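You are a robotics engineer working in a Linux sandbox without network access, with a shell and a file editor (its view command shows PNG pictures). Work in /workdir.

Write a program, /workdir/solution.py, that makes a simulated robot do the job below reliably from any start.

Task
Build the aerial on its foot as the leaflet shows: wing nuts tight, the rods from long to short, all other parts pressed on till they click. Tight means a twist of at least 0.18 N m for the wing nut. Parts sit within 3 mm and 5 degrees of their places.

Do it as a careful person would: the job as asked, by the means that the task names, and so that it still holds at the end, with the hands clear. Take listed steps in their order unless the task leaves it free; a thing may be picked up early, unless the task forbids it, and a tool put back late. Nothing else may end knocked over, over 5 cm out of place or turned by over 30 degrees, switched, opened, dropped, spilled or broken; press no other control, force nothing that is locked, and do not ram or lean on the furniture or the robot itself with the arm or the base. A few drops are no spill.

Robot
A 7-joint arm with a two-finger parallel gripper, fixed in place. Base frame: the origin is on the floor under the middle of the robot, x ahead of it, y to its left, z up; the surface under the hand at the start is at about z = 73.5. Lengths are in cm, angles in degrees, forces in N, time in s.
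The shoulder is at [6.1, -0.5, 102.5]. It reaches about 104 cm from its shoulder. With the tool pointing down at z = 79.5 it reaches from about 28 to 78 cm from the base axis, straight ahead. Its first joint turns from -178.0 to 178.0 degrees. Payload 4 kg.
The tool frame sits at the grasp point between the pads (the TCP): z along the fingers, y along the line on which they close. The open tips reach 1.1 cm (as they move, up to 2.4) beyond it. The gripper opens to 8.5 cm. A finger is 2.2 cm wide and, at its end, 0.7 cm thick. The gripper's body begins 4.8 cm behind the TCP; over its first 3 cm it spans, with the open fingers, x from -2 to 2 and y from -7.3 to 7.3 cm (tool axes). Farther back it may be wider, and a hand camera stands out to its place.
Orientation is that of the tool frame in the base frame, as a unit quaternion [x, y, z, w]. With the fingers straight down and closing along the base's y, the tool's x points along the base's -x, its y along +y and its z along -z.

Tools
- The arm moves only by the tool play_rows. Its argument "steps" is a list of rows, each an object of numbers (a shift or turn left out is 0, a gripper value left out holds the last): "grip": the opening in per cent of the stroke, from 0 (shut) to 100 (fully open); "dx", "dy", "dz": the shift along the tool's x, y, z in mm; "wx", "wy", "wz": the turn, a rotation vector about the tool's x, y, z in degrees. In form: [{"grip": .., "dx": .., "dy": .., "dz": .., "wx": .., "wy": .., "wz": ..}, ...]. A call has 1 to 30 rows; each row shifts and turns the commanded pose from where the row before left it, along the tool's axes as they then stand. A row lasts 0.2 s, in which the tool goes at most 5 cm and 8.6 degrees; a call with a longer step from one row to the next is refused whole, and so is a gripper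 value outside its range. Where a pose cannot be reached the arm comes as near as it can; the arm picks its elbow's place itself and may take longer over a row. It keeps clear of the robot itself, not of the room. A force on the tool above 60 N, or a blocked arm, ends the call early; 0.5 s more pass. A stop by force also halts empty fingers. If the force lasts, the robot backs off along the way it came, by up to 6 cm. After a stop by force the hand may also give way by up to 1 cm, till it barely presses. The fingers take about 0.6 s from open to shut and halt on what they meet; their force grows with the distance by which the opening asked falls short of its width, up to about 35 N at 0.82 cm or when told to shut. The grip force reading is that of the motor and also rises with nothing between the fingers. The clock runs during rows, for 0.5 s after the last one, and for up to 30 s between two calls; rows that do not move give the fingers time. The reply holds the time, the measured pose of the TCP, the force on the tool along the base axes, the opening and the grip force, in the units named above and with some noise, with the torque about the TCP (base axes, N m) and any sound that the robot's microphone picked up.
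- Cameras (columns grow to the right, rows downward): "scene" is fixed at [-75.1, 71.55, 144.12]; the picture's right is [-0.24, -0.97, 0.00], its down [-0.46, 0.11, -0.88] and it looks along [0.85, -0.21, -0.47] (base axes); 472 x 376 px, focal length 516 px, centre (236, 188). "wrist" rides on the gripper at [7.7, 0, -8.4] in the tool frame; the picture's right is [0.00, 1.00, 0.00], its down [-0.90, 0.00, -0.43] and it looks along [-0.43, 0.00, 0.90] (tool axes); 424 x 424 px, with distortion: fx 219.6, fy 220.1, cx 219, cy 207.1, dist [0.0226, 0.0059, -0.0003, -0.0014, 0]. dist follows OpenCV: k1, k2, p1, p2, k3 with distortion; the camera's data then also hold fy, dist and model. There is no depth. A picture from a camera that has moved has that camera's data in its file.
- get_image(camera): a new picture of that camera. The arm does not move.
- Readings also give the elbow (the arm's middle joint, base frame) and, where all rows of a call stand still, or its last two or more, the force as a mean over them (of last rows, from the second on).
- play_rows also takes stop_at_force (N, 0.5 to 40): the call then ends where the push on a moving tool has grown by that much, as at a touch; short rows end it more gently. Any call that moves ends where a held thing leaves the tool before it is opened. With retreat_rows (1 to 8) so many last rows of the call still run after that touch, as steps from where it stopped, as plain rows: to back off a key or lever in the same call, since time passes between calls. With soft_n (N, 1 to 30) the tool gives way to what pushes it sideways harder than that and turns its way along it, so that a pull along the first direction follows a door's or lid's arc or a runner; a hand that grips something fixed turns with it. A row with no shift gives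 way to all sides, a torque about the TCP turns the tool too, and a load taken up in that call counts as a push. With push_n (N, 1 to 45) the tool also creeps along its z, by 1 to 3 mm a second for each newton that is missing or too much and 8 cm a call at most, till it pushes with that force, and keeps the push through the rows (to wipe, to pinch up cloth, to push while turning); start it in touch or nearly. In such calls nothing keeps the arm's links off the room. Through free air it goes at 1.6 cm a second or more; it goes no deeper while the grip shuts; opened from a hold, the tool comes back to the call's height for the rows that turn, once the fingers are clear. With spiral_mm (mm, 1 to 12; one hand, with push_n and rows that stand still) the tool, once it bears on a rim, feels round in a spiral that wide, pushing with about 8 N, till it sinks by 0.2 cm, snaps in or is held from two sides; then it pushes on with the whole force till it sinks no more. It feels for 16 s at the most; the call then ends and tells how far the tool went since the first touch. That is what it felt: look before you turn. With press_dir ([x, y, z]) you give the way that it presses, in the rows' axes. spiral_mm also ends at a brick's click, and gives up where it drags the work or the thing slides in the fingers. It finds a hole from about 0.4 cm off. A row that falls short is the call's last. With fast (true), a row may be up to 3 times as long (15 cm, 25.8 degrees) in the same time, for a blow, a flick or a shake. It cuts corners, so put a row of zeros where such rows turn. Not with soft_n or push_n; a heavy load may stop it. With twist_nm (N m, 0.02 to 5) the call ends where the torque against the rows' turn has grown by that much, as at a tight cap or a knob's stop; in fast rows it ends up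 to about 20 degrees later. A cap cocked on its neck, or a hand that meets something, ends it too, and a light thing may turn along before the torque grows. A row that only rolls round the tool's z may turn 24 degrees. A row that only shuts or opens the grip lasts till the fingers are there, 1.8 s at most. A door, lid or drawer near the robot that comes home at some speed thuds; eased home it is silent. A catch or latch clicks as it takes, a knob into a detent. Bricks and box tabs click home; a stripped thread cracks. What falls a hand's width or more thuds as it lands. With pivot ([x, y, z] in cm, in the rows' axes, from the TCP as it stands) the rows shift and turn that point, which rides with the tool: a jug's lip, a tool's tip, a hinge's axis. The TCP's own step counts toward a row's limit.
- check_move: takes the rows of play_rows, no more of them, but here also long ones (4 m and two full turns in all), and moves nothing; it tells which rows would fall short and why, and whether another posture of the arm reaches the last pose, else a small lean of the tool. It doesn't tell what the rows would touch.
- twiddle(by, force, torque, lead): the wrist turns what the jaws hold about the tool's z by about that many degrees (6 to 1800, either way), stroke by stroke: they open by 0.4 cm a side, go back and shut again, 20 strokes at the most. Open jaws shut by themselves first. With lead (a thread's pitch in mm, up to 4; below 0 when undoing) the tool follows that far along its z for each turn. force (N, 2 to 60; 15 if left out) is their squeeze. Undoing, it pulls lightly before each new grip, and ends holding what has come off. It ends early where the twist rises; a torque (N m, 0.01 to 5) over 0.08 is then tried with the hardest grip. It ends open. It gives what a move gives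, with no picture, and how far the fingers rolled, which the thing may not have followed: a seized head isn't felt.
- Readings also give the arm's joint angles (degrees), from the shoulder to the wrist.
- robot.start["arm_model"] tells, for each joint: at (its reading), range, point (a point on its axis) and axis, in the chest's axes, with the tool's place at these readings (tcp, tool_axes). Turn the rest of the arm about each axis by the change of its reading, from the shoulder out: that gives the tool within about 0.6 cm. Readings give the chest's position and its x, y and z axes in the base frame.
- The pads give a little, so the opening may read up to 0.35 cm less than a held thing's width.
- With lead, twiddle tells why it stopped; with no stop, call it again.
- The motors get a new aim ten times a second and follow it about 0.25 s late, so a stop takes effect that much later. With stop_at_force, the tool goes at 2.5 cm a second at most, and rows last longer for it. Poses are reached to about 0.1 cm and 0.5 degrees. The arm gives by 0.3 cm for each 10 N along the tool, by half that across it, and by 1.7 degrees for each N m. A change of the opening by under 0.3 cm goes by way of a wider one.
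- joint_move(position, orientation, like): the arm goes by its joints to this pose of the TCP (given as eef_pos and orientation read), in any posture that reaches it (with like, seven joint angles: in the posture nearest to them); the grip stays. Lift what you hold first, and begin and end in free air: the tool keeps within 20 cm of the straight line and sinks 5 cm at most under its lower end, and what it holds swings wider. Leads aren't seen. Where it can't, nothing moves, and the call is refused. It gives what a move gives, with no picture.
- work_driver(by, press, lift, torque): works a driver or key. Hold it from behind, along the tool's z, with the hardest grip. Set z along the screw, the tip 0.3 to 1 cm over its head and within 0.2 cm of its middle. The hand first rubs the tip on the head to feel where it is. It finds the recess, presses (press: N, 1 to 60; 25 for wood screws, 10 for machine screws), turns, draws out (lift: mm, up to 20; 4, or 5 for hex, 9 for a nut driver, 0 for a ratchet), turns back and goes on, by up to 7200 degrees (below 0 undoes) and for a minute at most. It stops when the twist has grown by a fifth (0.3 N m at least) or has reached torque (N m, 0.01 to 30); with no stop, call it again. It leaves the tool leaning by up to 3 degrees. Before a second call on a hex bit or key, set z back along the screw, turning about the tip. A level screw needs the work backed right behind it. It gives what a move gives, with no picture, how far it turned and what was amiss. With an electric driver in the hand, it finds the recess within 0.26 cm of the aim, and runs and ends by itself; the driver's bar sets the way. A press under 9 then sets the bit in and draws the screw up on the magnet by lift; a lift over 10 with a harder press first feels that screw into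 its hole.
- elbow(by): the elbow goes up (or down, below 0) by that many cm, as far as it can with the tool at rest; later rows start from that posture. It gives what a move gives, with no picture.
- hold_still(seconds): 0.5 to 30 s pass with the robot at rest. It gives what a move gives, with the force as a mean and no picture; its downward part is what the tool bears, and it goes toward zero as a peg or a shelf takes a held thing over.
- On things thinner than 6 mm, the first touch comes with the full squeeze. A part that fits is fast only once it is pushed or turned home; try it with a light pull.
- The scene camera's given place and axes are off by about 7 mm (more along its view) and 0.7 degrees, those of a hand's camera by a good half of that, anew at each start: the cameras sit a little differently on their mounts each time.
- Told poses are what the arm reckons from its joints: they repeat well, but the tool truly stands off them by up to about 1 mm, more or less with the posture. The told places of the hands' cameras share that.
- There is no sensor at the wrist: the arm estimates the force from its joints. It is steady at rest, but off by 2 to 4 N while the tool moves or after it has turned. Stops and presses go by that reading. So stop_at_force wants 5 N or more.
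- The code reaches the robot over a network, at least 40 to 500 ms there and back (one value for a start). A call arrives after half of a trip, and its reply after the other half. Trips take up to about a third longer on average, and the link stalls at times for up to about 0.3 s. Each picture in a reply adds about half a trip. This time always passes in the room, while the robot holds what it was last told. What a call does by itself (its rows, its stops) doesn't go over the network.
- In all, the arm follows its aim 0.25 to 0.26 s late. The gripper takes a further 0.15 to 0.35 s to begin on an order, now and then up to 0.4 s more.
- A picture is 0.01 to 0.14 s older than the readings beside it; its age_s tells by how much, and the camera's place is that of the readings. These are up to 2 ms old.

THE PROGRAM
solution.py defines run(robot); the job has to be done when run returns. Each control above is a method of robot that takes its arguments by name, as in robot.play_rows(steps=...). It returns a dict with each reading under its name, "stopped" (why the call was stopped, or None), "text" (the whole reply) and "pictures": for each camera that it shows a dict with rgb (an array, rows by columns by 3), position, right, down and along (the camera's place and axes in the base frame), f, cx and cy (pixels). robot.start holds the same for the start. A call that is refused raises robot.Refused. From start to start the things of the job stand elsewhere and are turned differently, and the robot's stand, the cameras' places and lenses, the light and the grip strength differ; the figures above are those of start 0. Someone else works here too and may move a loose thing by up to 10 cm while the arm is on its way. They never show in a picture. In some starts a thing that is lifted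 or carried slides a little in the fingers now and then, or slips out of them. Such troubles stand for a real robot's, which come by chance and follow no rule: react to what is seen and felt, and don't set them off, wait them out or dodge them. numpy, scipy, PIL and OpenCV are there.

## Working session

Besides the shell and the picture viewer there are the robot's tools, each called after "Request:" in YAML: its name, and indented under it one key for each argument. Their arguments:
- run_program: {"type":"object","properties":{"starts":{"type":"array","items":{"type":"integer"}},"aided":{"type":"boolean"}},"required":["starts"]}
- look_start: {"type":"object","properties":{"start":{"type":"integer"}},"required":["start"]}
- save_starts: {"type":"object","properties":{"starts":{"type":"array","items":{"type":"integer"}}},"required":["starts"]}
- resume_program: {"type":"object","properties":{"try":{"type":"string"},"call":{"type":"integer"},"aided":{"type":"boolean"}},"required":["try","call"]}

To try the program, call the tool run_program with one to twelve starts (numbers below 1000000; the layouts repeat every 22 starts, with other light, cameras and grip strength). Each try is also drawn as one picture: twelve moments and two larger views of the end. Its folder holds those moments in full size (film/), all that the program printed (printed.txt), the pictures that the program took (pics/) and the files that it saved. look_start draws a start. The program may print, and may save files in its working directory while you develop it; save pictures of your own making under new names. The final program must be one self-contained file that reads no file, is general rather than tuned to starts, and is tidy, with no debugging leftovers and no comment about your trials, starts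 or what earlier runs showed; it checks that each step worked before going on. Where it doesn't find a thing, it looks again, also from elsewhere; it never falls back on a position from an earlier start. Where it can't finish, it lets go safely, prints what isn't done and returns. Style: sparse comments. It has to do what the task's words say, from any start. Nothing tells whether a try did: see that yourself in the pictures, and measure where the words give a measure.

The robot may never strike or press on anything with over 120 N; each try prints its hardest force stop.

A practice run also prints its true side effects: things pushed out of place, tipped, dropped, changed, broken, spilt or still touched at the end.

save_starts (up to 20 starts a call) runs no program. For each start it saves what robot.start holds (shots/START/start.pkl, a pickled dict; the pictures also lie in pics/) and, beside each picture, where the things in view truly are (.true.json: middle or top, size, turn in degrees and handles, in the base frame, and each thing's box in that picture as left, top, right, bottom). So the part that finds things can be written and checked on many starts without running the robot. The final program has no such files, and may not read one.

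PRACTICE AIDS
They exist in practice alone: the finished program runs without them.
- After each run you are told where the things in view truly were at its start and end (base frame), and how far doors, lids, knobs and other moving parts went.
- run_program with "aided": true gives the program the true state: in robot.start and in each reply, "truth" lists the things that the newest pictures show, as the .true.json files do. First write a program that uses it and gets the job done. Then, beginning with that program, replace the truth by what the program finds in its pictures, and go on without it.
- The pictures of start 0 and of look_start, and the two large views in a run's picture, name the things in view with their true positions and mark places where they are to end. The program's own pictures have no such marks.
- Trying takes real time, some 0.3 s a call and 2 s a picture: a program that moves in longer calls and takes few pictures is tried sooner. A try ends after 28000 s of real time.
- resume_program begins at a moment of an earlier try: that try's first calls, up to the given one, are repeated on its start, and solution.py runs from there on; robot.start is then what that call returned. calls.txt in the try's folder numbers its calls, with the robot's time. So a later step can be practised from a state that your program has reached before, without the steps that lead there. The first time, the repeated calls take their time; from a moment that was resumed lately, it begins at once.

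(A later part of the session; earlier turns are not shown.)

View /workdir/v/a.png

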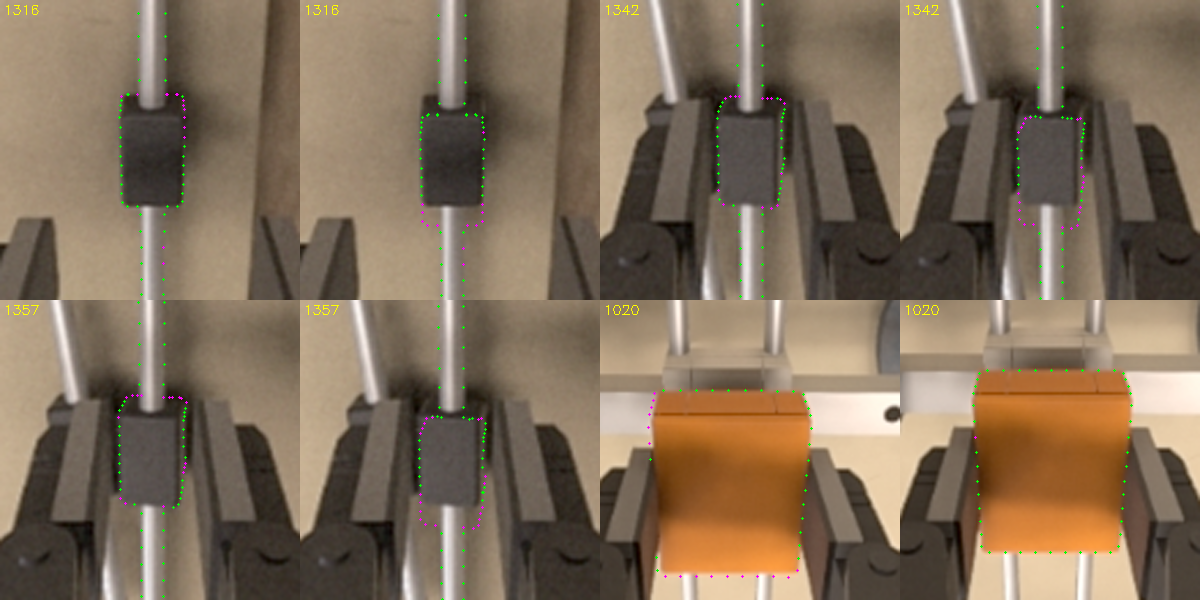

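```bash
cd /workdir && ls && wc -l src/*.py && cat mk.sh && cat src/f_job.py
```

```text
__pycache__
dev
ex
mk.sh
pics
runs
sheet.py
shots
solution.py
src
start0
tab.py
v
  247 src/a_geo.py
  261 src/b_see.py
  211 src/c_arm.py
  316 src/d_parts.py
  173 src/e_plan.py
  443 src/f_job.py
   62 src/z_dev.py
 1713 total
#!/bin/sh
# ./mk.sh dev [extra.py] | ./mk.sh final
cd /workdir
if [ "$1" = final ]; then cat src/[a-y]_*.py | grep -v '#DEV' > solution.py; else cat src/[a-z]_*.py $2 > solution.py; fi
python3 -m py_compile solution.py && wc -l solution.py


# ---------------------------------------------------------------- job

NEAREST_VIEW = 38
IN_HAND = np.array([.3, .1, .01, .05, .05, 1])
SLIPPED = np.array([1, .1, .5, .05, 15, 1])
SEATED = np.array([.3, .3, .02, .03, .03, 2])
MISSES = (0, 0), (0, 0), (.07, 0), (-.07, 0), (0, .06), (0, -.06), (.15, 0), (-.15, 0)
PARENTS = {saddle: None, boom: saddle, plate: None, nut: None, balun: dipole, cover: dipole}
THREAD, PITCH, TIGHT, PAST_WINGS = .6, .1, .33, 3.6


class Job:
    def __init__(self, robot):
        self.arm, self.bench = Arm(robot), Bench()
        self.plan = Planner(self.arm, self.bench)
        self.grasp, self.tight = None, []

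    def build(self):
        self.persist(self.get_bearings)
        self.persist(self.survey)
        for _ in range(3):
            while self.bench.todo:
                self.persist(self.next_step)
            self.persist(self.inspect)
            if not self.bench.todo:
                return
        raise Trouble('parts keep coming off')

    def next_step(self):
        nuts = [p for p in self.bench.mounted if p.kind is nut]
        slack = [p for p in nuts if p not in self.tight]
        if len(nuts) == 2 and slack:
            return self.tighten(slack[-1])
        kind, place = self.bench.todo[0]
        if kind is boom:
            self.make_room()
        for _ in range(6):
            self.take(self.find(kind), True)
            if self.grasp.for_mounting:
                return self.mount(place)
            self.lay_down()
        raise Trouble(f'the {kind.name} does not come to lie upright')

    def persist(self, step, *arguments):
        for tries_left in range(7, -1, -1):
            try:
                self.recover()
                return step(*arguments)
            except Trouble as why:
                print(f'Trouble: {why}.')
                log('TROUBLE', why) #DEV
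                if not tries_left:
                    raise

    def give_up(self):
        try:
            self.recover()
        except Trouble as why:
            print(f'The hand could not be freed: {why}.')
        print('Not mounted:', ', '.join(kind.name for kind, _ in self.bench.todo) or 'nothing')
        print(f'Wing nuts tight: {len(self.tight)} of 2')

    # ---- moving

    @property
    def load(self):
        return joined([hand_boxes(self.arm.width), *[p.boxes for p in self.bench.carried]])

    def rise(self):
        here = self.arm.aim
        above = self.plan.above(here, self.load)
        if above[2, 3] > here[2, 3] + 1:
            self.arm.go(backed(here, min(STAND_OFF, above[2, 3] - here[2, 3])), above)

    def travel(self, T):
        self.rise()
        for V, joints in self.plan.route(T, self.load):
            self.arm.jump(V, joints)

    def view(self, eye, yaw=180, pitch=-15):
        """A shot from this camera position, with yaw counted from the direction away from the robot."""
        T = pointing_down(eye, bearing(eye - self.arm.shoulder) + yaw, pitch) @ pose(-self.arm.eye[:3, 3])
        self.travel(self.arm.pulled_in(T))
        return self.arm.shot()

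    # ---- looking round

    def find_foot(self):
        arm, bench = self.arm, self.bench
        heading = bearing((arm.pose if bench.foot is None else bench.foot)[:3, 3] - arm.shoulder)
        for aside in (0, 35, -35, 70, -70):
            eye = arm.shoulder + apply(turn((heading + aside) * Z), 50 * X)
            if bench.spot_foot(self.view(np.r_[eye[:2], bench.level + 44])):
                return
        raise Trouble("the aerial's foot is not in sight")

    def get_bearings(self):
        """Finds the foot, calibrates the camera on it, feels for its height and maps the board."""
        arm, bench, camera = self.arm, self.bench, self.arm.camera
        arm.grip(FULL_OPEN)
        self.find_foot()
        heading, shots = bearing(bench.foot[:3, 3] - arm.shoulder), []
        overview = self.view(apply(bench.foot, (0, -2, 51)), bearing(-bench.foot[:3, 1]) - heading)
        camera.white = np.median(sample(overview.rgb, overview.project(apply(bench.foot, 9 * circle(40)))[None])[0], 0)
        for yaw, aside in ((215, 7), (280, -6), (145, -7), (80, 6)):
            eye = apply(pose(bench.foot[:3, 3], (heading + yaw) * Z), (-7, aside, 26))
            shots.append(self.view(eye, yaw, 0))
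        bench.foot = calibrated_foot(camera, bench.foot, shots)

        touch = pointing_down(apply(bench.foot, (5.2, 0, DISC_HEIGHT + tip(0))), bearing(-bench.foot[:3, 0]))
        self.travel(self.plan.above(touch, hand_boxes(0)))
        arm.grip(0)
        arm.go(raised(touch, 8))
        if not bench.track_foot(arm.shot()):
            raise Trouble('the foot has been moved')
        arm.feel(-7.2 * Z, .4)
        if not .4 < arm.feel(-1.8 * Z) < 1.6:
            raise Trouble('the foot is not felt where it is seen')
        log('touch', arm.pose[2, 3] - touch[2, 3], arm.reading['contact_force'], camera.seat) #DEV
        bench.level += arm.pose[2, 3] - touch[2, 3]
        bench.foot[2, 3] = bench.level
        self.rise()
        bench.foot = calibrated_foot(camera, bench.foot, shots)
        bench.map_board(overview)
        log('bearings', Part(None, bench.foot), camera.seat, camera.white, 2 * norm(bench.board[:3, :2], axis=0)) #DEV

    def views(self, nearest_first=False):
        """Shots that cover the board, from other places each time."""
        arm, bench = self.arm, self.bench
        shift = .1 * np.sin(2 * bench.surveys)
        bench.surveys += 1
        spots = apply(bench.board, [(s * u + shift, s * .45 + shift, 1) for s in SIDES for u in (-.9, -.3, .3, .9)])
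        arm.grip(FULL_OPEN)
        for spot in sorted(spots, key=lambda s: nearest_first * norm(s - arm.pose[:3, 3])):
            out = (spot - arm.shoulder) * (1, 1, 0)
            try:
                yield self.view(spot + max(NEAREST_VIEW - norm(out), 0) * unit(out) + 30 * Z)
            except Trouble as why:
                print(f'One view is left out: {why}.')

    def survey(self):
        self.bench.search(list(self.views()))
        log('survey', *self.bench.loose) #DEV

    def find(self, kind):
        """The handiest loose part of a kind; looks over the bench again if none is on record."""
        bench = self.bench
        if kind not in [p.kind for p in bench.loose]:
            bench.loose = [p for p in bench.loose if bench.wanted([p.kind]) >= 0]
            shots = []
            for shot in self.views(True):
                bench.search([shot], shots, LIKELY)
                shots.append(shot)
                if kind in [p.kind for p in bench.loose]:
                    break
            else:
                bench.search(shots)
        parts = [p for p in bench.loose if p.kind is kind]
        if not parts:
            raise Trouble(f'no {kind.name} is in sight')
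        return min(parts, key=lambda p: norm(p.middle - self.arm.shoulder))

    def glance(self, near):
        """A shot that also brings the record of the parts round a point up to date."""
        shot = self.arm.shot(self.bench.carried)
        self.bench.review(shot, near)
        self.bench.search([shot], least=LIKELY)
        return shot

    # ---- taking and laying down

    def choose_grasp(self, part, for_mounting):
        return for_mounting and self.plan.direct(part, part) or self.plan.for_moving(part)

    def approach(self, part, for_mounting):
        """Brings the open fingers just short of a part, measuring it on the way; returns the grasp."""
        arm, bench, plan = self.arm, self.bench, self.plan
        kind, grasp = part.kind, self.choose_grasp(part, for_mounting)
        over = pointing_down(part.middle, bearing(arm.shoulder - part.middle), -20)
        self.travel(plan.lookout(part.pose @ grasp.hold if grasp else over))
        shots = [self.glance(part.middle)]
        for _ in range(5):
            before = part.pose
            if not bench.confirm(part, shots[:3]) or part.kind is not kind:
                bench.search(shots[:1], least=LIKELY)
                raise Trouble(f'the {kind.name} is not where it was seen')
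            if not grasp or np.greater(apart(before, part.pose), (.4, 4)).any():
                grasp = self.choose_grasp(part, for_mounting)
            if not grasp:
                return None
            T = part.pose @ grasp.hold
            near, above = backed(T, STAND_OFF), plan.above(T, grasp.hand(0))
            if np.less(apart(arm.pose, near), (1, 7)).all():
                return grasp
            self.rise()
            if np.greater(apart(arm.pose, above), (12, 25)).any():
                self.travel(above)
            arm.grip(grasp.opening)
            arm.go(above, near)
            shots.insert(0, arm.shot())
        raise Trouble(f'the {kind.name} looks different each time')

    def take(self, part, for_mounting):
        """Lifts a part, or else the neighbour that hems it in."""
        arm, bench = self.arm, self.bench
        grasp = self.approach(part, for_mounting)
        if not grasp:
            others = [p for p in bench.loose if p is not part and gap(p.boxes, part.boxes) < 3]
            hemmed, part = part, min(others, key=lambda p: gap(p.boxes, part.boxes), default=None)
            grasp = part and self.approach(part, False)
            if not grasp:
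                bench.loose.remove(hemmed)
                raise Trouble(f'the fingers cannot get at the {hemmed.kind.name}')
        T = part.pose @ grasp.hold
        log('take', part, 'mount' if grasp.for_mounting else 'move', grasp.width, grasp.opening, angle(T[:3, 2], -Z), arm.joints) #DEV
        if abs(arm.width - grasp.opening) > .2:
            arm.grip(grasp.opening)
        arm.go(backed(T, 2.6))
        if arm.feel(2.6 * T[:3, 2], .4) > .2:
            raise Trouble(f'the fingers met something beside the {part.kind.name}')
        off = (inv(arm.pose) @ T)[:3, 3] * (1, 0, 1)
        if abs(arm.grip(0) - grasp.width) > .35:
            log('width', arm.width) #DEV
            arm.grip(grasp.opening)
            raise Trouble(f'the fingers missed the {part.kind.name}')
        bench.loose.remove(part)
        bench.carried, self.grasp = [Part(part.kind, pose(off) @ inv(grasp.hold))], grasp
        arm.go(raised(T, LIFT), self.plan.above(T, self.load))

    def lay_down(self):
        arm, bench, grasp = self.arm, self.bench, self.grasp
        kind = bench.carried[0].kind
        for _ in range(3):
            part = Part(kind, self.plan.free_place(kind, grasp))
            T = part.pose @ grasp.hold
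            self.travel(self.plan.above(T, self.load))
            self.glance(part.middle)
            if gap(part.boxes, bench.clutter()) > 2:
                break
        arm.go(raised(T, LIFT))
        arm.feel(-LIFT * Z, .3)
        self.let_go()
        bench.loose.append(part)
        self.rise()
        log('laid', part) #DEV

    def let_go(self):
        self.arm.grip(self.arm.width + .9)
        self.bench.carried = []

    def recover(self):
        """Gets back to an empty hand at a safe height."""
        if self.bench.carried and self.arm.grip(0) < .2:
            self.bench.carried = []
        self.rise()
        if self.bench.carried:
            self.lay_down()

    def make_room(self):
        """Moves away the parts that the aerial would hang over by the time they are needed."""
        kinds = [kind for kind, _ in LEAFLET]
        for _ in kinds:
            for part in self.bench.loose:
                aerial = finished_aerial(kinds.index(part.kind) + kinds.count(part.kind) - 1)
                under = gap(raised(part.boxes, 7), self.bench.aerial(aerial), 10.) < 9
                if under and part.kind is not boom and not self.plan.direct(part, part, aerial, 1.2):
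                    self.take(part, False)
                    self.lay_down()
                    break
            else:
                return

    # ---- mounting

    def measure_held(self, shots):
        part, views = self.bench.carried[0], [s.in_tool_frame() for s in shots]
        shape = part.kind.shape
        slipped = Fit(shape, part.pose, views[:1], SLIPPED, reaches=(12, 8, 5, 3, 2, 2))
        fit, newest = Fit(shape, part.pose, views, IN_HAND), Fit(shape, part.pose, views[:1], IN_HAND)
        fit = newest if newest.score > fit.score + .07 else fit
        log('held', fit.score, slipped.score, delta(fit.pose @ self.grasp.hold), delta(slipped.pose @ self.grasp.hold)) #DEV
        if fit.score < max(.3, slipped.score - .15):
            raise Trouble(f'the {part.kind.name} has slid in the fingers')
        part.pose = fit.pose

    def measure_seat(self, kind, seat, shots):
        """Where a part is to end, going by the thing that it is put onto."""
        bench = self.bench
        parent = next((p for p in bench.mounted if p.kind is PARENTS.get(kind, boom)), None)
        shape, base = (parent.kind.shape, parent.pose) if parent else (FOOT, np.eye(4))
        blockers = [bench.foot @ p.boxes for p in bench.mounted if p is not parent]
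        fit = Fit(shape, slid(shape, bench.foot @ base, shots[-1], .4, blockers)[1], shots, SEATED, blockers)
        log('seat', fit.score, delta(inv(bench.foot @ seat) @ fit.pose @ inv(base) @ seat)) #DEV
        if fit.score < .35:
            raise Trouble(f'the seat of the {kind.name} is not seen')
        return fit.pose @ inv(base) @ seat

    def hover(self, T):
        """Goes above a tool pose given in the foot's frame, following the foot if it has been moved."""
        bench = self.bench
        for _ in range(3):
            self.travel(self.plan.above(bench.foot @ T, self.load))
            shot = self.arm.shot(bench.carried)
            if bench.track_foot(shot):
                return shot
            self.find_foot()
        raise Trouble('the foot does not stay put')

    def mount(self, place):
        arm, bench = self.arm, self.bench
        part = bench.carried[0]
        kind = part.kind
        # The camera goes on the far side; with a nut the wrist starts wound back for a half turn.
        seats = [pose(place, yaw * Z) for yaw in {boom: (0,), nut: (90, 270)}.get(kind, (0, 180))]
        seat = max(seats, key=lambda S: (S @ self.grasp.hold)[:3, 0] @ (-1, 1, 0))
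        shots = [self.hover(seat @ self.grasp.hold)]
        gap_above = kind.stroke + .5
        T = bench.foot @ seat @ inv(part.pose)
        arm.go(raised(T, gap_above + 1.5))
        arm.feel(-1.5 * Z, .3)
        for miss in MISSES:
            shots = [arm.shot(bench.carried), shots[-1]]
            self.measure_held(shots)
            T = self.measure_seat(kind, seat, shots) @ inv(part.pose)
            arm.go(raised(T, gap_above - .1) @ pose((*miss, 0)))
            if self.push_home(kind, T[2, 3]):
                break
            arm.go(raised(arm.aim, T[2, 3] + gap_above - arm.aim[2, 3]), step=.5)
        else:
            raise Trouble(f'the {kind.name} does not go on')
        if kind is nut:
            # The plate rocks on the boom, so the first nut only goes down till the plate is level.
            bench.carried, second = [], any(p.kind is nut for p in bench.mounted)
            self.run_down(np.r_[(T @ part.pose)[:2, 3], T[2, 3]], 360 * THREAD / PITCH + (1080 if second else -90))
        else:
            self.let_go()
            self.rise()
            if not bench.sits(Part(kind, seat), [arm.shot()]):
                raise Trouble(f'the {kind.name} is not in its place')
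        bench.mounted.append(Part(kind, seat))
        log('MOUNTED', Part(kind, bench.foot @ seat)) #DEV

    def push_home(self, kind, height):
        """Lowers the held part till the tool is at this height; tells whether it went home."""
        arm = self.arm
        arm.heard = ''
        height += THREAD * (kind is nut)
        if arm.pose[2, 3] > height + 2:
            if arm.feel(-.9 * Z) > .1 or arm.feel((height + .3 - arm.pose[2, 3]) * Z, .3) > .1:
                log('rim', arm.pose[2, 3] - height, arm.reading['contact_force']) #DEV
                return False
        arm.feel((height - .3 - arm.pose[2, 3]) * Z, until='snap')
        log('down', arm.pose[2, 3] - height, arm.reading['contact_force'], arm.heard) #DEV
        if not kind.clicks:
            return abs(arm.pose[2, 3] - height) < .22
        for force in (6, 8.5):
            if 'snap' not in arm.heard and arm.pose[2, 3] < height + .35:
                arm.call('play_rows', steps=[{}] * 8, push_n=force)
                log('push', arm.pose[2, 3] - height, arm.reading['contact_force'], arm.heard) #DEV
        return 'snap' in arm.heard

    def inspect(self):
        """Looks over the aerial from two sides and strikes off what neither shows in its place."""
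        bench = self.bench
        self.arm.grip(FULL_OPEN)
        shots = [self.view(apply(bench.foot, (u, 2, 34))) for u in (-9, 9)]
        bench.track_foot(shots[0])
        bench.mounted = [p for p in bench.mounted if not p.kind.clicks or bench.sits(p, shots)]

    # ---- wing nuts

    def wind_back(self, stud):
        if self.arm.wound < -45:
            self.arm.grip(PAST_WINGS)
            self.arm.roll(-180, stud)

    def seize_hub(self, stud):
        for _ in range(7):
            self.wind_back(stud)
            if 1 < self.arm.grip(0) < 1.7:
                return True
            self.arm.grip(PAST_WINGS)
            self.arm.roll(30, stud)
        return False

    def run_down(self, stud, degrees):
        """Spins a nut by its wing tips, so lightly that the fingers slip off once it is snug."""
        arm, turned = self.arm, 0
        while turned < degrees - 1:
            self.wind_back(stud + max(THREAD - PITCH * turned / 360, 0) * Z)
            by = min(degrees - turned, arm.wound + 90)
            turned += by
            place = stud + max(THREAD - PITCH * turned / 360, 0) * Z
            if arm.grip(2.5) < 2.8 or arm.roll(by, place, twist_nm=.7) or arm.width < 2.8:
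                log('snug', turned, arm.width, arm.reading['stopped']) #DEV
                if turned > 300 * THREAD / PITCH:
                    break
                if not self.seize_hub(place):
                    raise Trouble('the wing nut has come off its stud')
                arm.grip(PAST_WINGS)
                arm.roll(-90 if arm.wound < 0 else 90, place)
        arm.grip(PAST_WINGS)

    def tighten(self, part):
        """Turns a nut by its hub, a little at a time, till letting go takes enough torque off the hand."""
        arm, bench = self.arm, self.bench
        hold = max(mounting_grasps(nut), key=lambda g: -(part.pose @ g.hold)[0, 0]).hold
        shot = self.hover(part.pose @ hold)
        T = self.measure_seat(nut, part.pose, [shot]) @ hold
        stud, torque = T[:3, 3], 1.
        arm.grip(PAST_WINGS)
        arm.go(raised(T, 2.5))
        if arm.feel(-2.5 * Z, .3) > .3:
            raise Trouble('the fingers met something beside the wing nut')
        for _ in range(60):
            if not self.seize_hub(stud):
                break
            arm.roll(40 if torque < .1 else 18, stud, step=6)
            loaded = arm.twist()
            arm.grip(2.4)
            torque = loaded - arm.twist()
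            log('torque', torque, arm.wound) #DEV
            if torque > TIGHT:
                self.tight.append(part)
                return
        bench.mounted.remove(part)
        if 1 < arm.grip(0) < 1.7:
            self.grasp = Grasp(hold @ turn(90 * Z), nut.grips[1][2])
            bench.carried = [Part(nut, inv(self.grasp.hold))]
        else:
            arm.grip(PAST_WINGS)
        raise Trouble('the wing nut has not taken its thread')


def run(robot):
    job = Job(robot)
    try:
        job.build()
        print('The aerial is built.')
    except Trouble:
        job.give_up()
```

```bash
cd /workdir && cat src/c_arm.py && cat src/z_dev.py
```

```text
# ---------------------------------------------------------------- arm

WRIST, REACH, FULL_OPEN, AWAY_FROM_MAST = 31, 72.5, 8.5, 112


class Trouble(Exception):
    """A step did not work out."""


class Refusal(Trouble):
    """The robot declined a move."""


def tip(width):
    """How far the fingertips reach beyond the TCP at this opening."""
    return np.sqrt(5.7 ** 2 - (width / 2 - .6) ** 2) - 3.3


@functools.lru_cache
def hand_boxes(width):
    """Pads, links, body, wrist and cameras, in the tool frame."""
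    w, t = width / 2, tip(width)
    boxes = [box((-1.1, s * w, t - 3.8), (1.1, s * (w + .72), t)) for s in SIDES]
    for s in SIDES:
        knuckle = (0, s * (5.6 + .16 * w), -6.4 - .56 * w)
        boxes += [box((-.8, s * (w + .7), t - 5), (.8, s * (w + 1.45), t - 1)),
                  bar((0, s * (w + 1.6), t - 4.7), knuckle, 1.4, .75),
                  bar((0, s * (w + .7), t - 4), (0, s * 1.3, -7.7), 1.95, .55)]
    return np.array(boxes + [box((-2, -6.3 - .24 * w, -9.5), (2, 6.3 + .24 * w, -5.8)),
                             box((-2, -3, -7), (2, 3, -4.8)),
                             box((-3.8, -4.2, -14), (3.8, 4.2, -6.8)),
                             box((-4.6, -4.6, -36), (4.6, 4.6, -14)),
                             box((4, -4.7, -17.5), (8, 4.7, -13.5)),
                             pose((7.7, 0, -8.5), -25.5 * Y) @ box((-4.5, -2.2, -3), (2.2, 2.2, .4))])


def pointing_down(place, yaw, pitch=0):
    """A tool pose whose camera looks towards yaw."""
    return pose(place, yaw * Z) @ turn((180 - pitch) * Y)


class Arm:
    def __init__(self, robot):
        self.robot, self.reading, self.heard = robot, robot.start, ''
        self.camera, self.barred = Camera(), []
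        model = robot.start['arm_model']
        chest = frame(robot.start['chest position'], *robot.start['chest axes'][1:])
        self.zero = np.array(model['at'])
        self.limits = np.transpose(model['range']) - np.outer(SIDES, (14, 8, 14, 4, 14, 6, 15))
        self.limits[:, 0] = -AWAY_FROM_MAST, AWAY_FROM_MAST
        self.hinges = apply(chest, model['point'])
        self.axes = unit(model['axis'] @ chest[:3, :3].T)
        self.tool_at_zero = chest @ frame(model['tcp'], *model['tool_axes'][1:])
        self.shoulder = np.r_[self.hinges[0, :2], self.hinges[1, 2]]
        self.aim = self.pose
        self.eye = inv(self.pose) @ told_place(robot.start['pictures']['wrist'])

    @property
    def pose(self):
        return pose(self.reading['eef_pos'], Rotation.from_quat(self.reading['orientation']).as_rotvec(degrees=True))

    @property
    def width(self):
        return self.reading['width']

    @property
    def joints(self):
        return np.array(self.reading['joint angles'])

    @property
    def wound(self):
        """How far a tool that points down is turned anticlockwise from having its camera on the far side."""
        return wrap(bearing(self.pose[:3, 0]) - bearing(self.wrist(self.pose)))

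    def forward(self, joints):
        """The tool's pose at these joint angles, and the Jacobian there."""
        T, hinges, axes = np.eye(4), [], []
        for hinge, axis, by in zip(self.hinges, self.axes, joints - self.zero):
            hinges.append(apply(T, hinge))
            axes.append(T[:3, :3] @ axis)
            about = turn(by * axis)
            T = T @ moved_to(about, hinge - apply(about, hinge))
        T = T @ self.tool_at_zero
        return T, np.c_[np.cross(axes, T[:3, 3] - hinges), 30 * np.array(axes)].T

    def solve(self, T, joints):
        """Joint angles for T that keep the third one as given."""
        for _ in range(25):
            now, jacobian = self.forward(joints)
            error = np.r_[T[:3, 3] - now[:3, 3], 30 * np.radians(rotation_of(T @ inv(now)))]
            if norm(error) < .05:
                return wrap(joints)
            jacobian[:, 2] = 0
            step = np.degrees(jacobian.T @ np.linalg.solve(jacobian @ jacobian.T + np.eye(6), error))
            joints = joints + step * min(1, 25 / abs(step).max())
        return None

    def wrist(self, T):
        return T[:3, 3] - WRIST * T[:3, 2] - self.shoulder

    def reaches(self, T):
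        wrist = self.wrist(T)
        return norm(wrist) < REACH and norm(wrist[:2]) > 26

    def pulled_in(self, T):
        """T, moved towards the robot as far as its reach demands."""
        wrist = self.wrist(T)
        excess = norm(wrist[:2]) - np.sqrt((REACH - .7) ** 2 - wrist[2] ** 2)
        return pose(-max(excess, 0) * unit(wrist * (1, 1, 0))) @ T

    def posture(self, T):
        """Joint angles for T with the elbow up and the joints clear of their stops, or None."""
        heading, options = bearing(self.wrist(T)), []
        for third in (0, -15, 15, -30, 30, -45, 45):
            joints = self.solve(T, np.array([heading, 40, third, 80, 0, 60, bearing(T[:3, 0]) - heading]))
            spare = -1 if joints is None else np.minimum(joints - self.limits[0], self.limits[1] - joints).min()
            if spare > 0 and all(abs(joints - q).max() > 12 for q in self.barred):
                options.append((abs(third) - 3 * min(spare, 8), joints))
            if spare > 8 and options:
                break
        return min(options, key=first, default=(0, None))[1]

    def call(self, name, **arguments):
        """Runs one of the robot's controls and returns why it stopped, if it did."""
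        try:
            self.reading = getattr(self.robot, name)(**arguments)
        except self.robot.Refused as why:
            raise Refusal(f'a move was refused ({why})') from None
        self.heard += str(self.reading.get('heard', ''))
        return self.reading['stopped']

    def play(self, way, **options):
        """Plays the rows that lead through these poses and returns why it stopped, if it did."""
        steps = [inv(A) @ B for A, B in zip(way, way[1:])]
        rows = [dict(zip(('dx', 'dy', 'dz', 'wx', 'wy', 'wz'), np.r_[10 * D[:3, 3], rotation_of(D)].tolist()))
                for D in steps]
        for i in range(0, len(rows), 30):
            stopped = self.call('play_rows', steps=rows[i:i + 30], **options)
            if stopped:
                break
        self.aim = self.pose if stopped or apart(self.pose, way[-1])[0] > 1 else way[-1]
        return stopped

    def go(self, *poses, step=3.5):
        stopped = self.play(stepped([self.aim, *poses], step))
        if stopped or apart(self.pose, poses[-1])[0] > 1:
            raise Trouble(stopped or 'a move fell short')

    def roll(self, degrees, place, step=22.6, **options):
        """Rolls the tool about its fingers on its way to a place."""
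        T, shares = self.aim, np.linspace(0, 1, int(abs(degrees) / step) + 2)
        return self.play([pose(s * (place - T[:3, 3])) @ T @ turn(s * degrees * Z) for s in shares], **options)

    def jump(self, T, joints):
        """Goes to T by the joints, in stages where the tool would stray far or the whole move is refused."""
        halfway = (self.joints + joints) / 2
        middle = self.forward(halfway)[0]
        if apart(middle, between(self.pose, T, .5))[0] < 14 and middle[2, 3] > min(self.pose[2, 3], T[2, 3]) - 3:
            try:
                stopped = self.call('joint_move', position=T[:3, 3].tolist(), like=joints.tolist(),
                                    orientation=Rotation.from_matrix(T[:3, :3]).as_quat().tolist())
                self.aim = self.pose if stopped else T
                if stopped:
                    raise Trouble(stopped)
                return
            except Refusal:
                log('refused', self.joints, joints) #DEV
                if abs(joints - self.joints).max() < 40:
                    self.barred = [joints, *self.barred[:5]]
                    raise
        self.jump(middle, halfway)
        self.jump(T, joints)

    def feel(self, shift, step=.1, until=None):
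        """Shifts the tool till it meets something or hears until; returns the way that is left."""
        way, end, before = unit(shift), pose(shift) @ self.aim, np.inf
        while True:
            stopped = self.play(stepped([self.aim, end], step), stop_at_force=5.5 + 5 * step)
            left = (end - self.pose)[:3, 3] @ way
            if not stopped:
                return left
            if 'as much as was asked' not in stopped:
                raise Trouble(stopped)
            self.aim = pose(-left * way) @ end
            # The force reading is noisy, so only a second stop at the same place counts.
            if left > before - .04 or left < .02 or (until and until in self.heard):
                return left
            before = left

    def grip(self, width):
        """Orders this opening, waits till the fingers stand and returns the opening reached."""
        before = np.inf
        for _ in range(4):
            self.call('play_rows', steps=[{'grip': float(min(100 * width / FULL_OPEN, 100))}])
            squeezing = width < self.width and self.reading['gripper_force'] > 12
            if abs(self.width - width) < .08 or abs(self.width - before) < .03 or squeezing:
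                break
            before = self.width
        return self.width

    def twist(self):
        """The torque about the vertical, at rest."""
        self.call('hold_still', seconds=.5)
        return self.reading['torque'][2]

    def shot(self, carried=()):
        picture = self.robot.get_image(camera='wrist')['pictures']['wrist']
        tool = told_place(picture) @ inv(self.eye)
        return Shot(picture, self.camera, tool, hand_boxes(self.width)[:-3], [p.boxes for p in carried])


import os, pickle, time, traceback
NM={'saddle':'boom saddle','boom':'aerial boom','clamp plate':'clamp plate','wing nut':'wing nut','dipole':'dipole loop','balun':'balun block','cover':'dipole cover','reflector':'reflector rod','long rod':'long director rod','medium rod':'medium director rod','short rod':'short director rod'}
HT={'saddle':1.5,'boom':1.5,'clamp plate':.9,'wing nut':1.8,'dipole':2.5,'balun':2,'cover':1.5}
class DEV: resume=None; now=[]; truth=[]; t=0; n=0; out=None; job=None
def delta(T): return np.r_[T[:3,3],rotation_of(T)]
def show(a):
    if isinstance(a,Part):
        name=NM[a.kind.name] if a.kind else 'aerial foot'
        c=apply(a.pose,[-1.07*(a.kind is boom),0,HT.get(a.kind.name,2.2)/2 if a.kind else 5.45])
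        s='<%s %.2f (%.1f,%.1f) t%.0f'%(a.kind.name[:6] if a.kind else 'foot',a.score,*c[:2],angle(a.pose[:3,2],Z))
        T=[t for t in DEV.truth if t['name']==name]
        if T:
            t=min(T,key=lambda t:round(norm(c-t['centre'])/3)); e=c-t['centre']
            s+=' e%.2f,%.2f,%.2f y%.0f'%(*e,wrap(bearing(a.pose[:3,0])-t['yaw'],180))+(' T%d'%t['tilt'] if t['tilt'] else '')
        return s+'>'
    if isinstance(a,np.ndarray): return '['+' '.join(('%.2f'%v if abs(v)<10 else '%.0f'%v).replace('0.','.') for v in a)+']'
    if isinstance(a,float): return '%.2f'%a
    return str(a)[:110]
def log(*a):
    s='%4.0f #%d '%(DEV.t,DEV.n-1)+' '.join(show(x) for x in a)
    if DEV.out: DEV.out.write(s+'\n'); DEV.out.flush()
    elif os.environ.get('LOG'): print(s)
def state(job):
    b=job.bench; f=lambda L:[(p.kind.name,p.pose,p.score) for p in L]
    return dict(level=b.level,foot=None if b.foot is None else b.foot.copy(),board=b.board,leaflet=b.leaflet,mounted=f(b.mounted),loose=f(b.loose),carried=f(b.carried),seat=job.arm.camera.seat,white=job.arm.camera.white,hold=job.grasp and (job.grasp.hold,job.grasp.width))
class Spy:
    def __init__(s,r): s.r=r; s.start=DEV.resume[0] if DEV.resume else r.start; pickle.dump(dict(s.start),open('start.pk','wb')); s.Refused=r.Refused; s.calls=open('calls.log','w'); s.w=r.start['width']
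    def __getattr__(s,name):
        def f(**k):
            r=getattr(s.r,name)(**k)
            if name=='get_image':
                T=r.get('truth') or []
                DEV.truth=T+[t for t in DEV.truth if t not in T][:40]
                d=dict(r['pictures']['wrist'],truth=T,width=s.w,t=DEV.t,state=state(DEV.job),tool=told_place(r['pictures']['wrist'])@inv(DEV.job.arm.eye)); DEV.n+=1
                with open('shots.pk','ab') as o: pickle.dump(d,o)
            else:
                DEV.t=r['time']; s.w=r['width']; DEV.now=r.get('truth') or []
                o={a:b for a,b in k.items() if a not in('steps','position','orientation','like')}
                print(r['time'],name,len(k.get('steps',[])),k.get('steps',[{}])[0].get('grip',''),o or '',r['eef_pos'],'F',r['contact_force'],'T',r['torque'],'w',r['width'],r['gripper_force'],'j',[round(v) for v in r['joint angles']],r.get('heard',''),(r['stopped'] or '')[:70],'REACH' if 'out of reach' in r['text'] else '',file=s.calls,flush=True)
                if r.get('heard') and r['heard']!='snap': log('HEARD',r['heard'])
            return r
        return f
_init=Job.__init__
def _spy_init(s,r):
    _init(s,r); DEV.job=s
    if DEV.resume:
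        st=DEV.resume[1]; b=s.bench; s.arm.reading=r.r.start; s.arm.aim=s.arm.pose
        s.arm.camera.seat,s.arm.camera.white=st['seat'],st['white']
        for k in ('level','foot','board','leaflet'): setattr(b,k,st[k])
        for k in ('mounted','loose','carried'): setattr(b,k,[Part({k.name:k for k,_ in LEAFLET}[n],T,sc) for n,T,sc in st[k]])
        if len(b.mounted)>5: s.tight=[p for p in b.mounted if p.kind is nut]
        s.grasp=st['hold'] and Grasp(*st['hold']); s.get_bearings=s.survey=lambda:None
Job.__init__=_spy_init
_run=run
def run(robot):
    DEV.out=open('log.txt','w')
    try: _run(Spy(robot))
    except Exception: log('CRASH'); DEV.out.write(traceback.format_exc()); print('CRASH')
    import resource
    log('END cpu',time.process_time(),'MB',resource.getrusage(0).ru_maxrss//1000)
```

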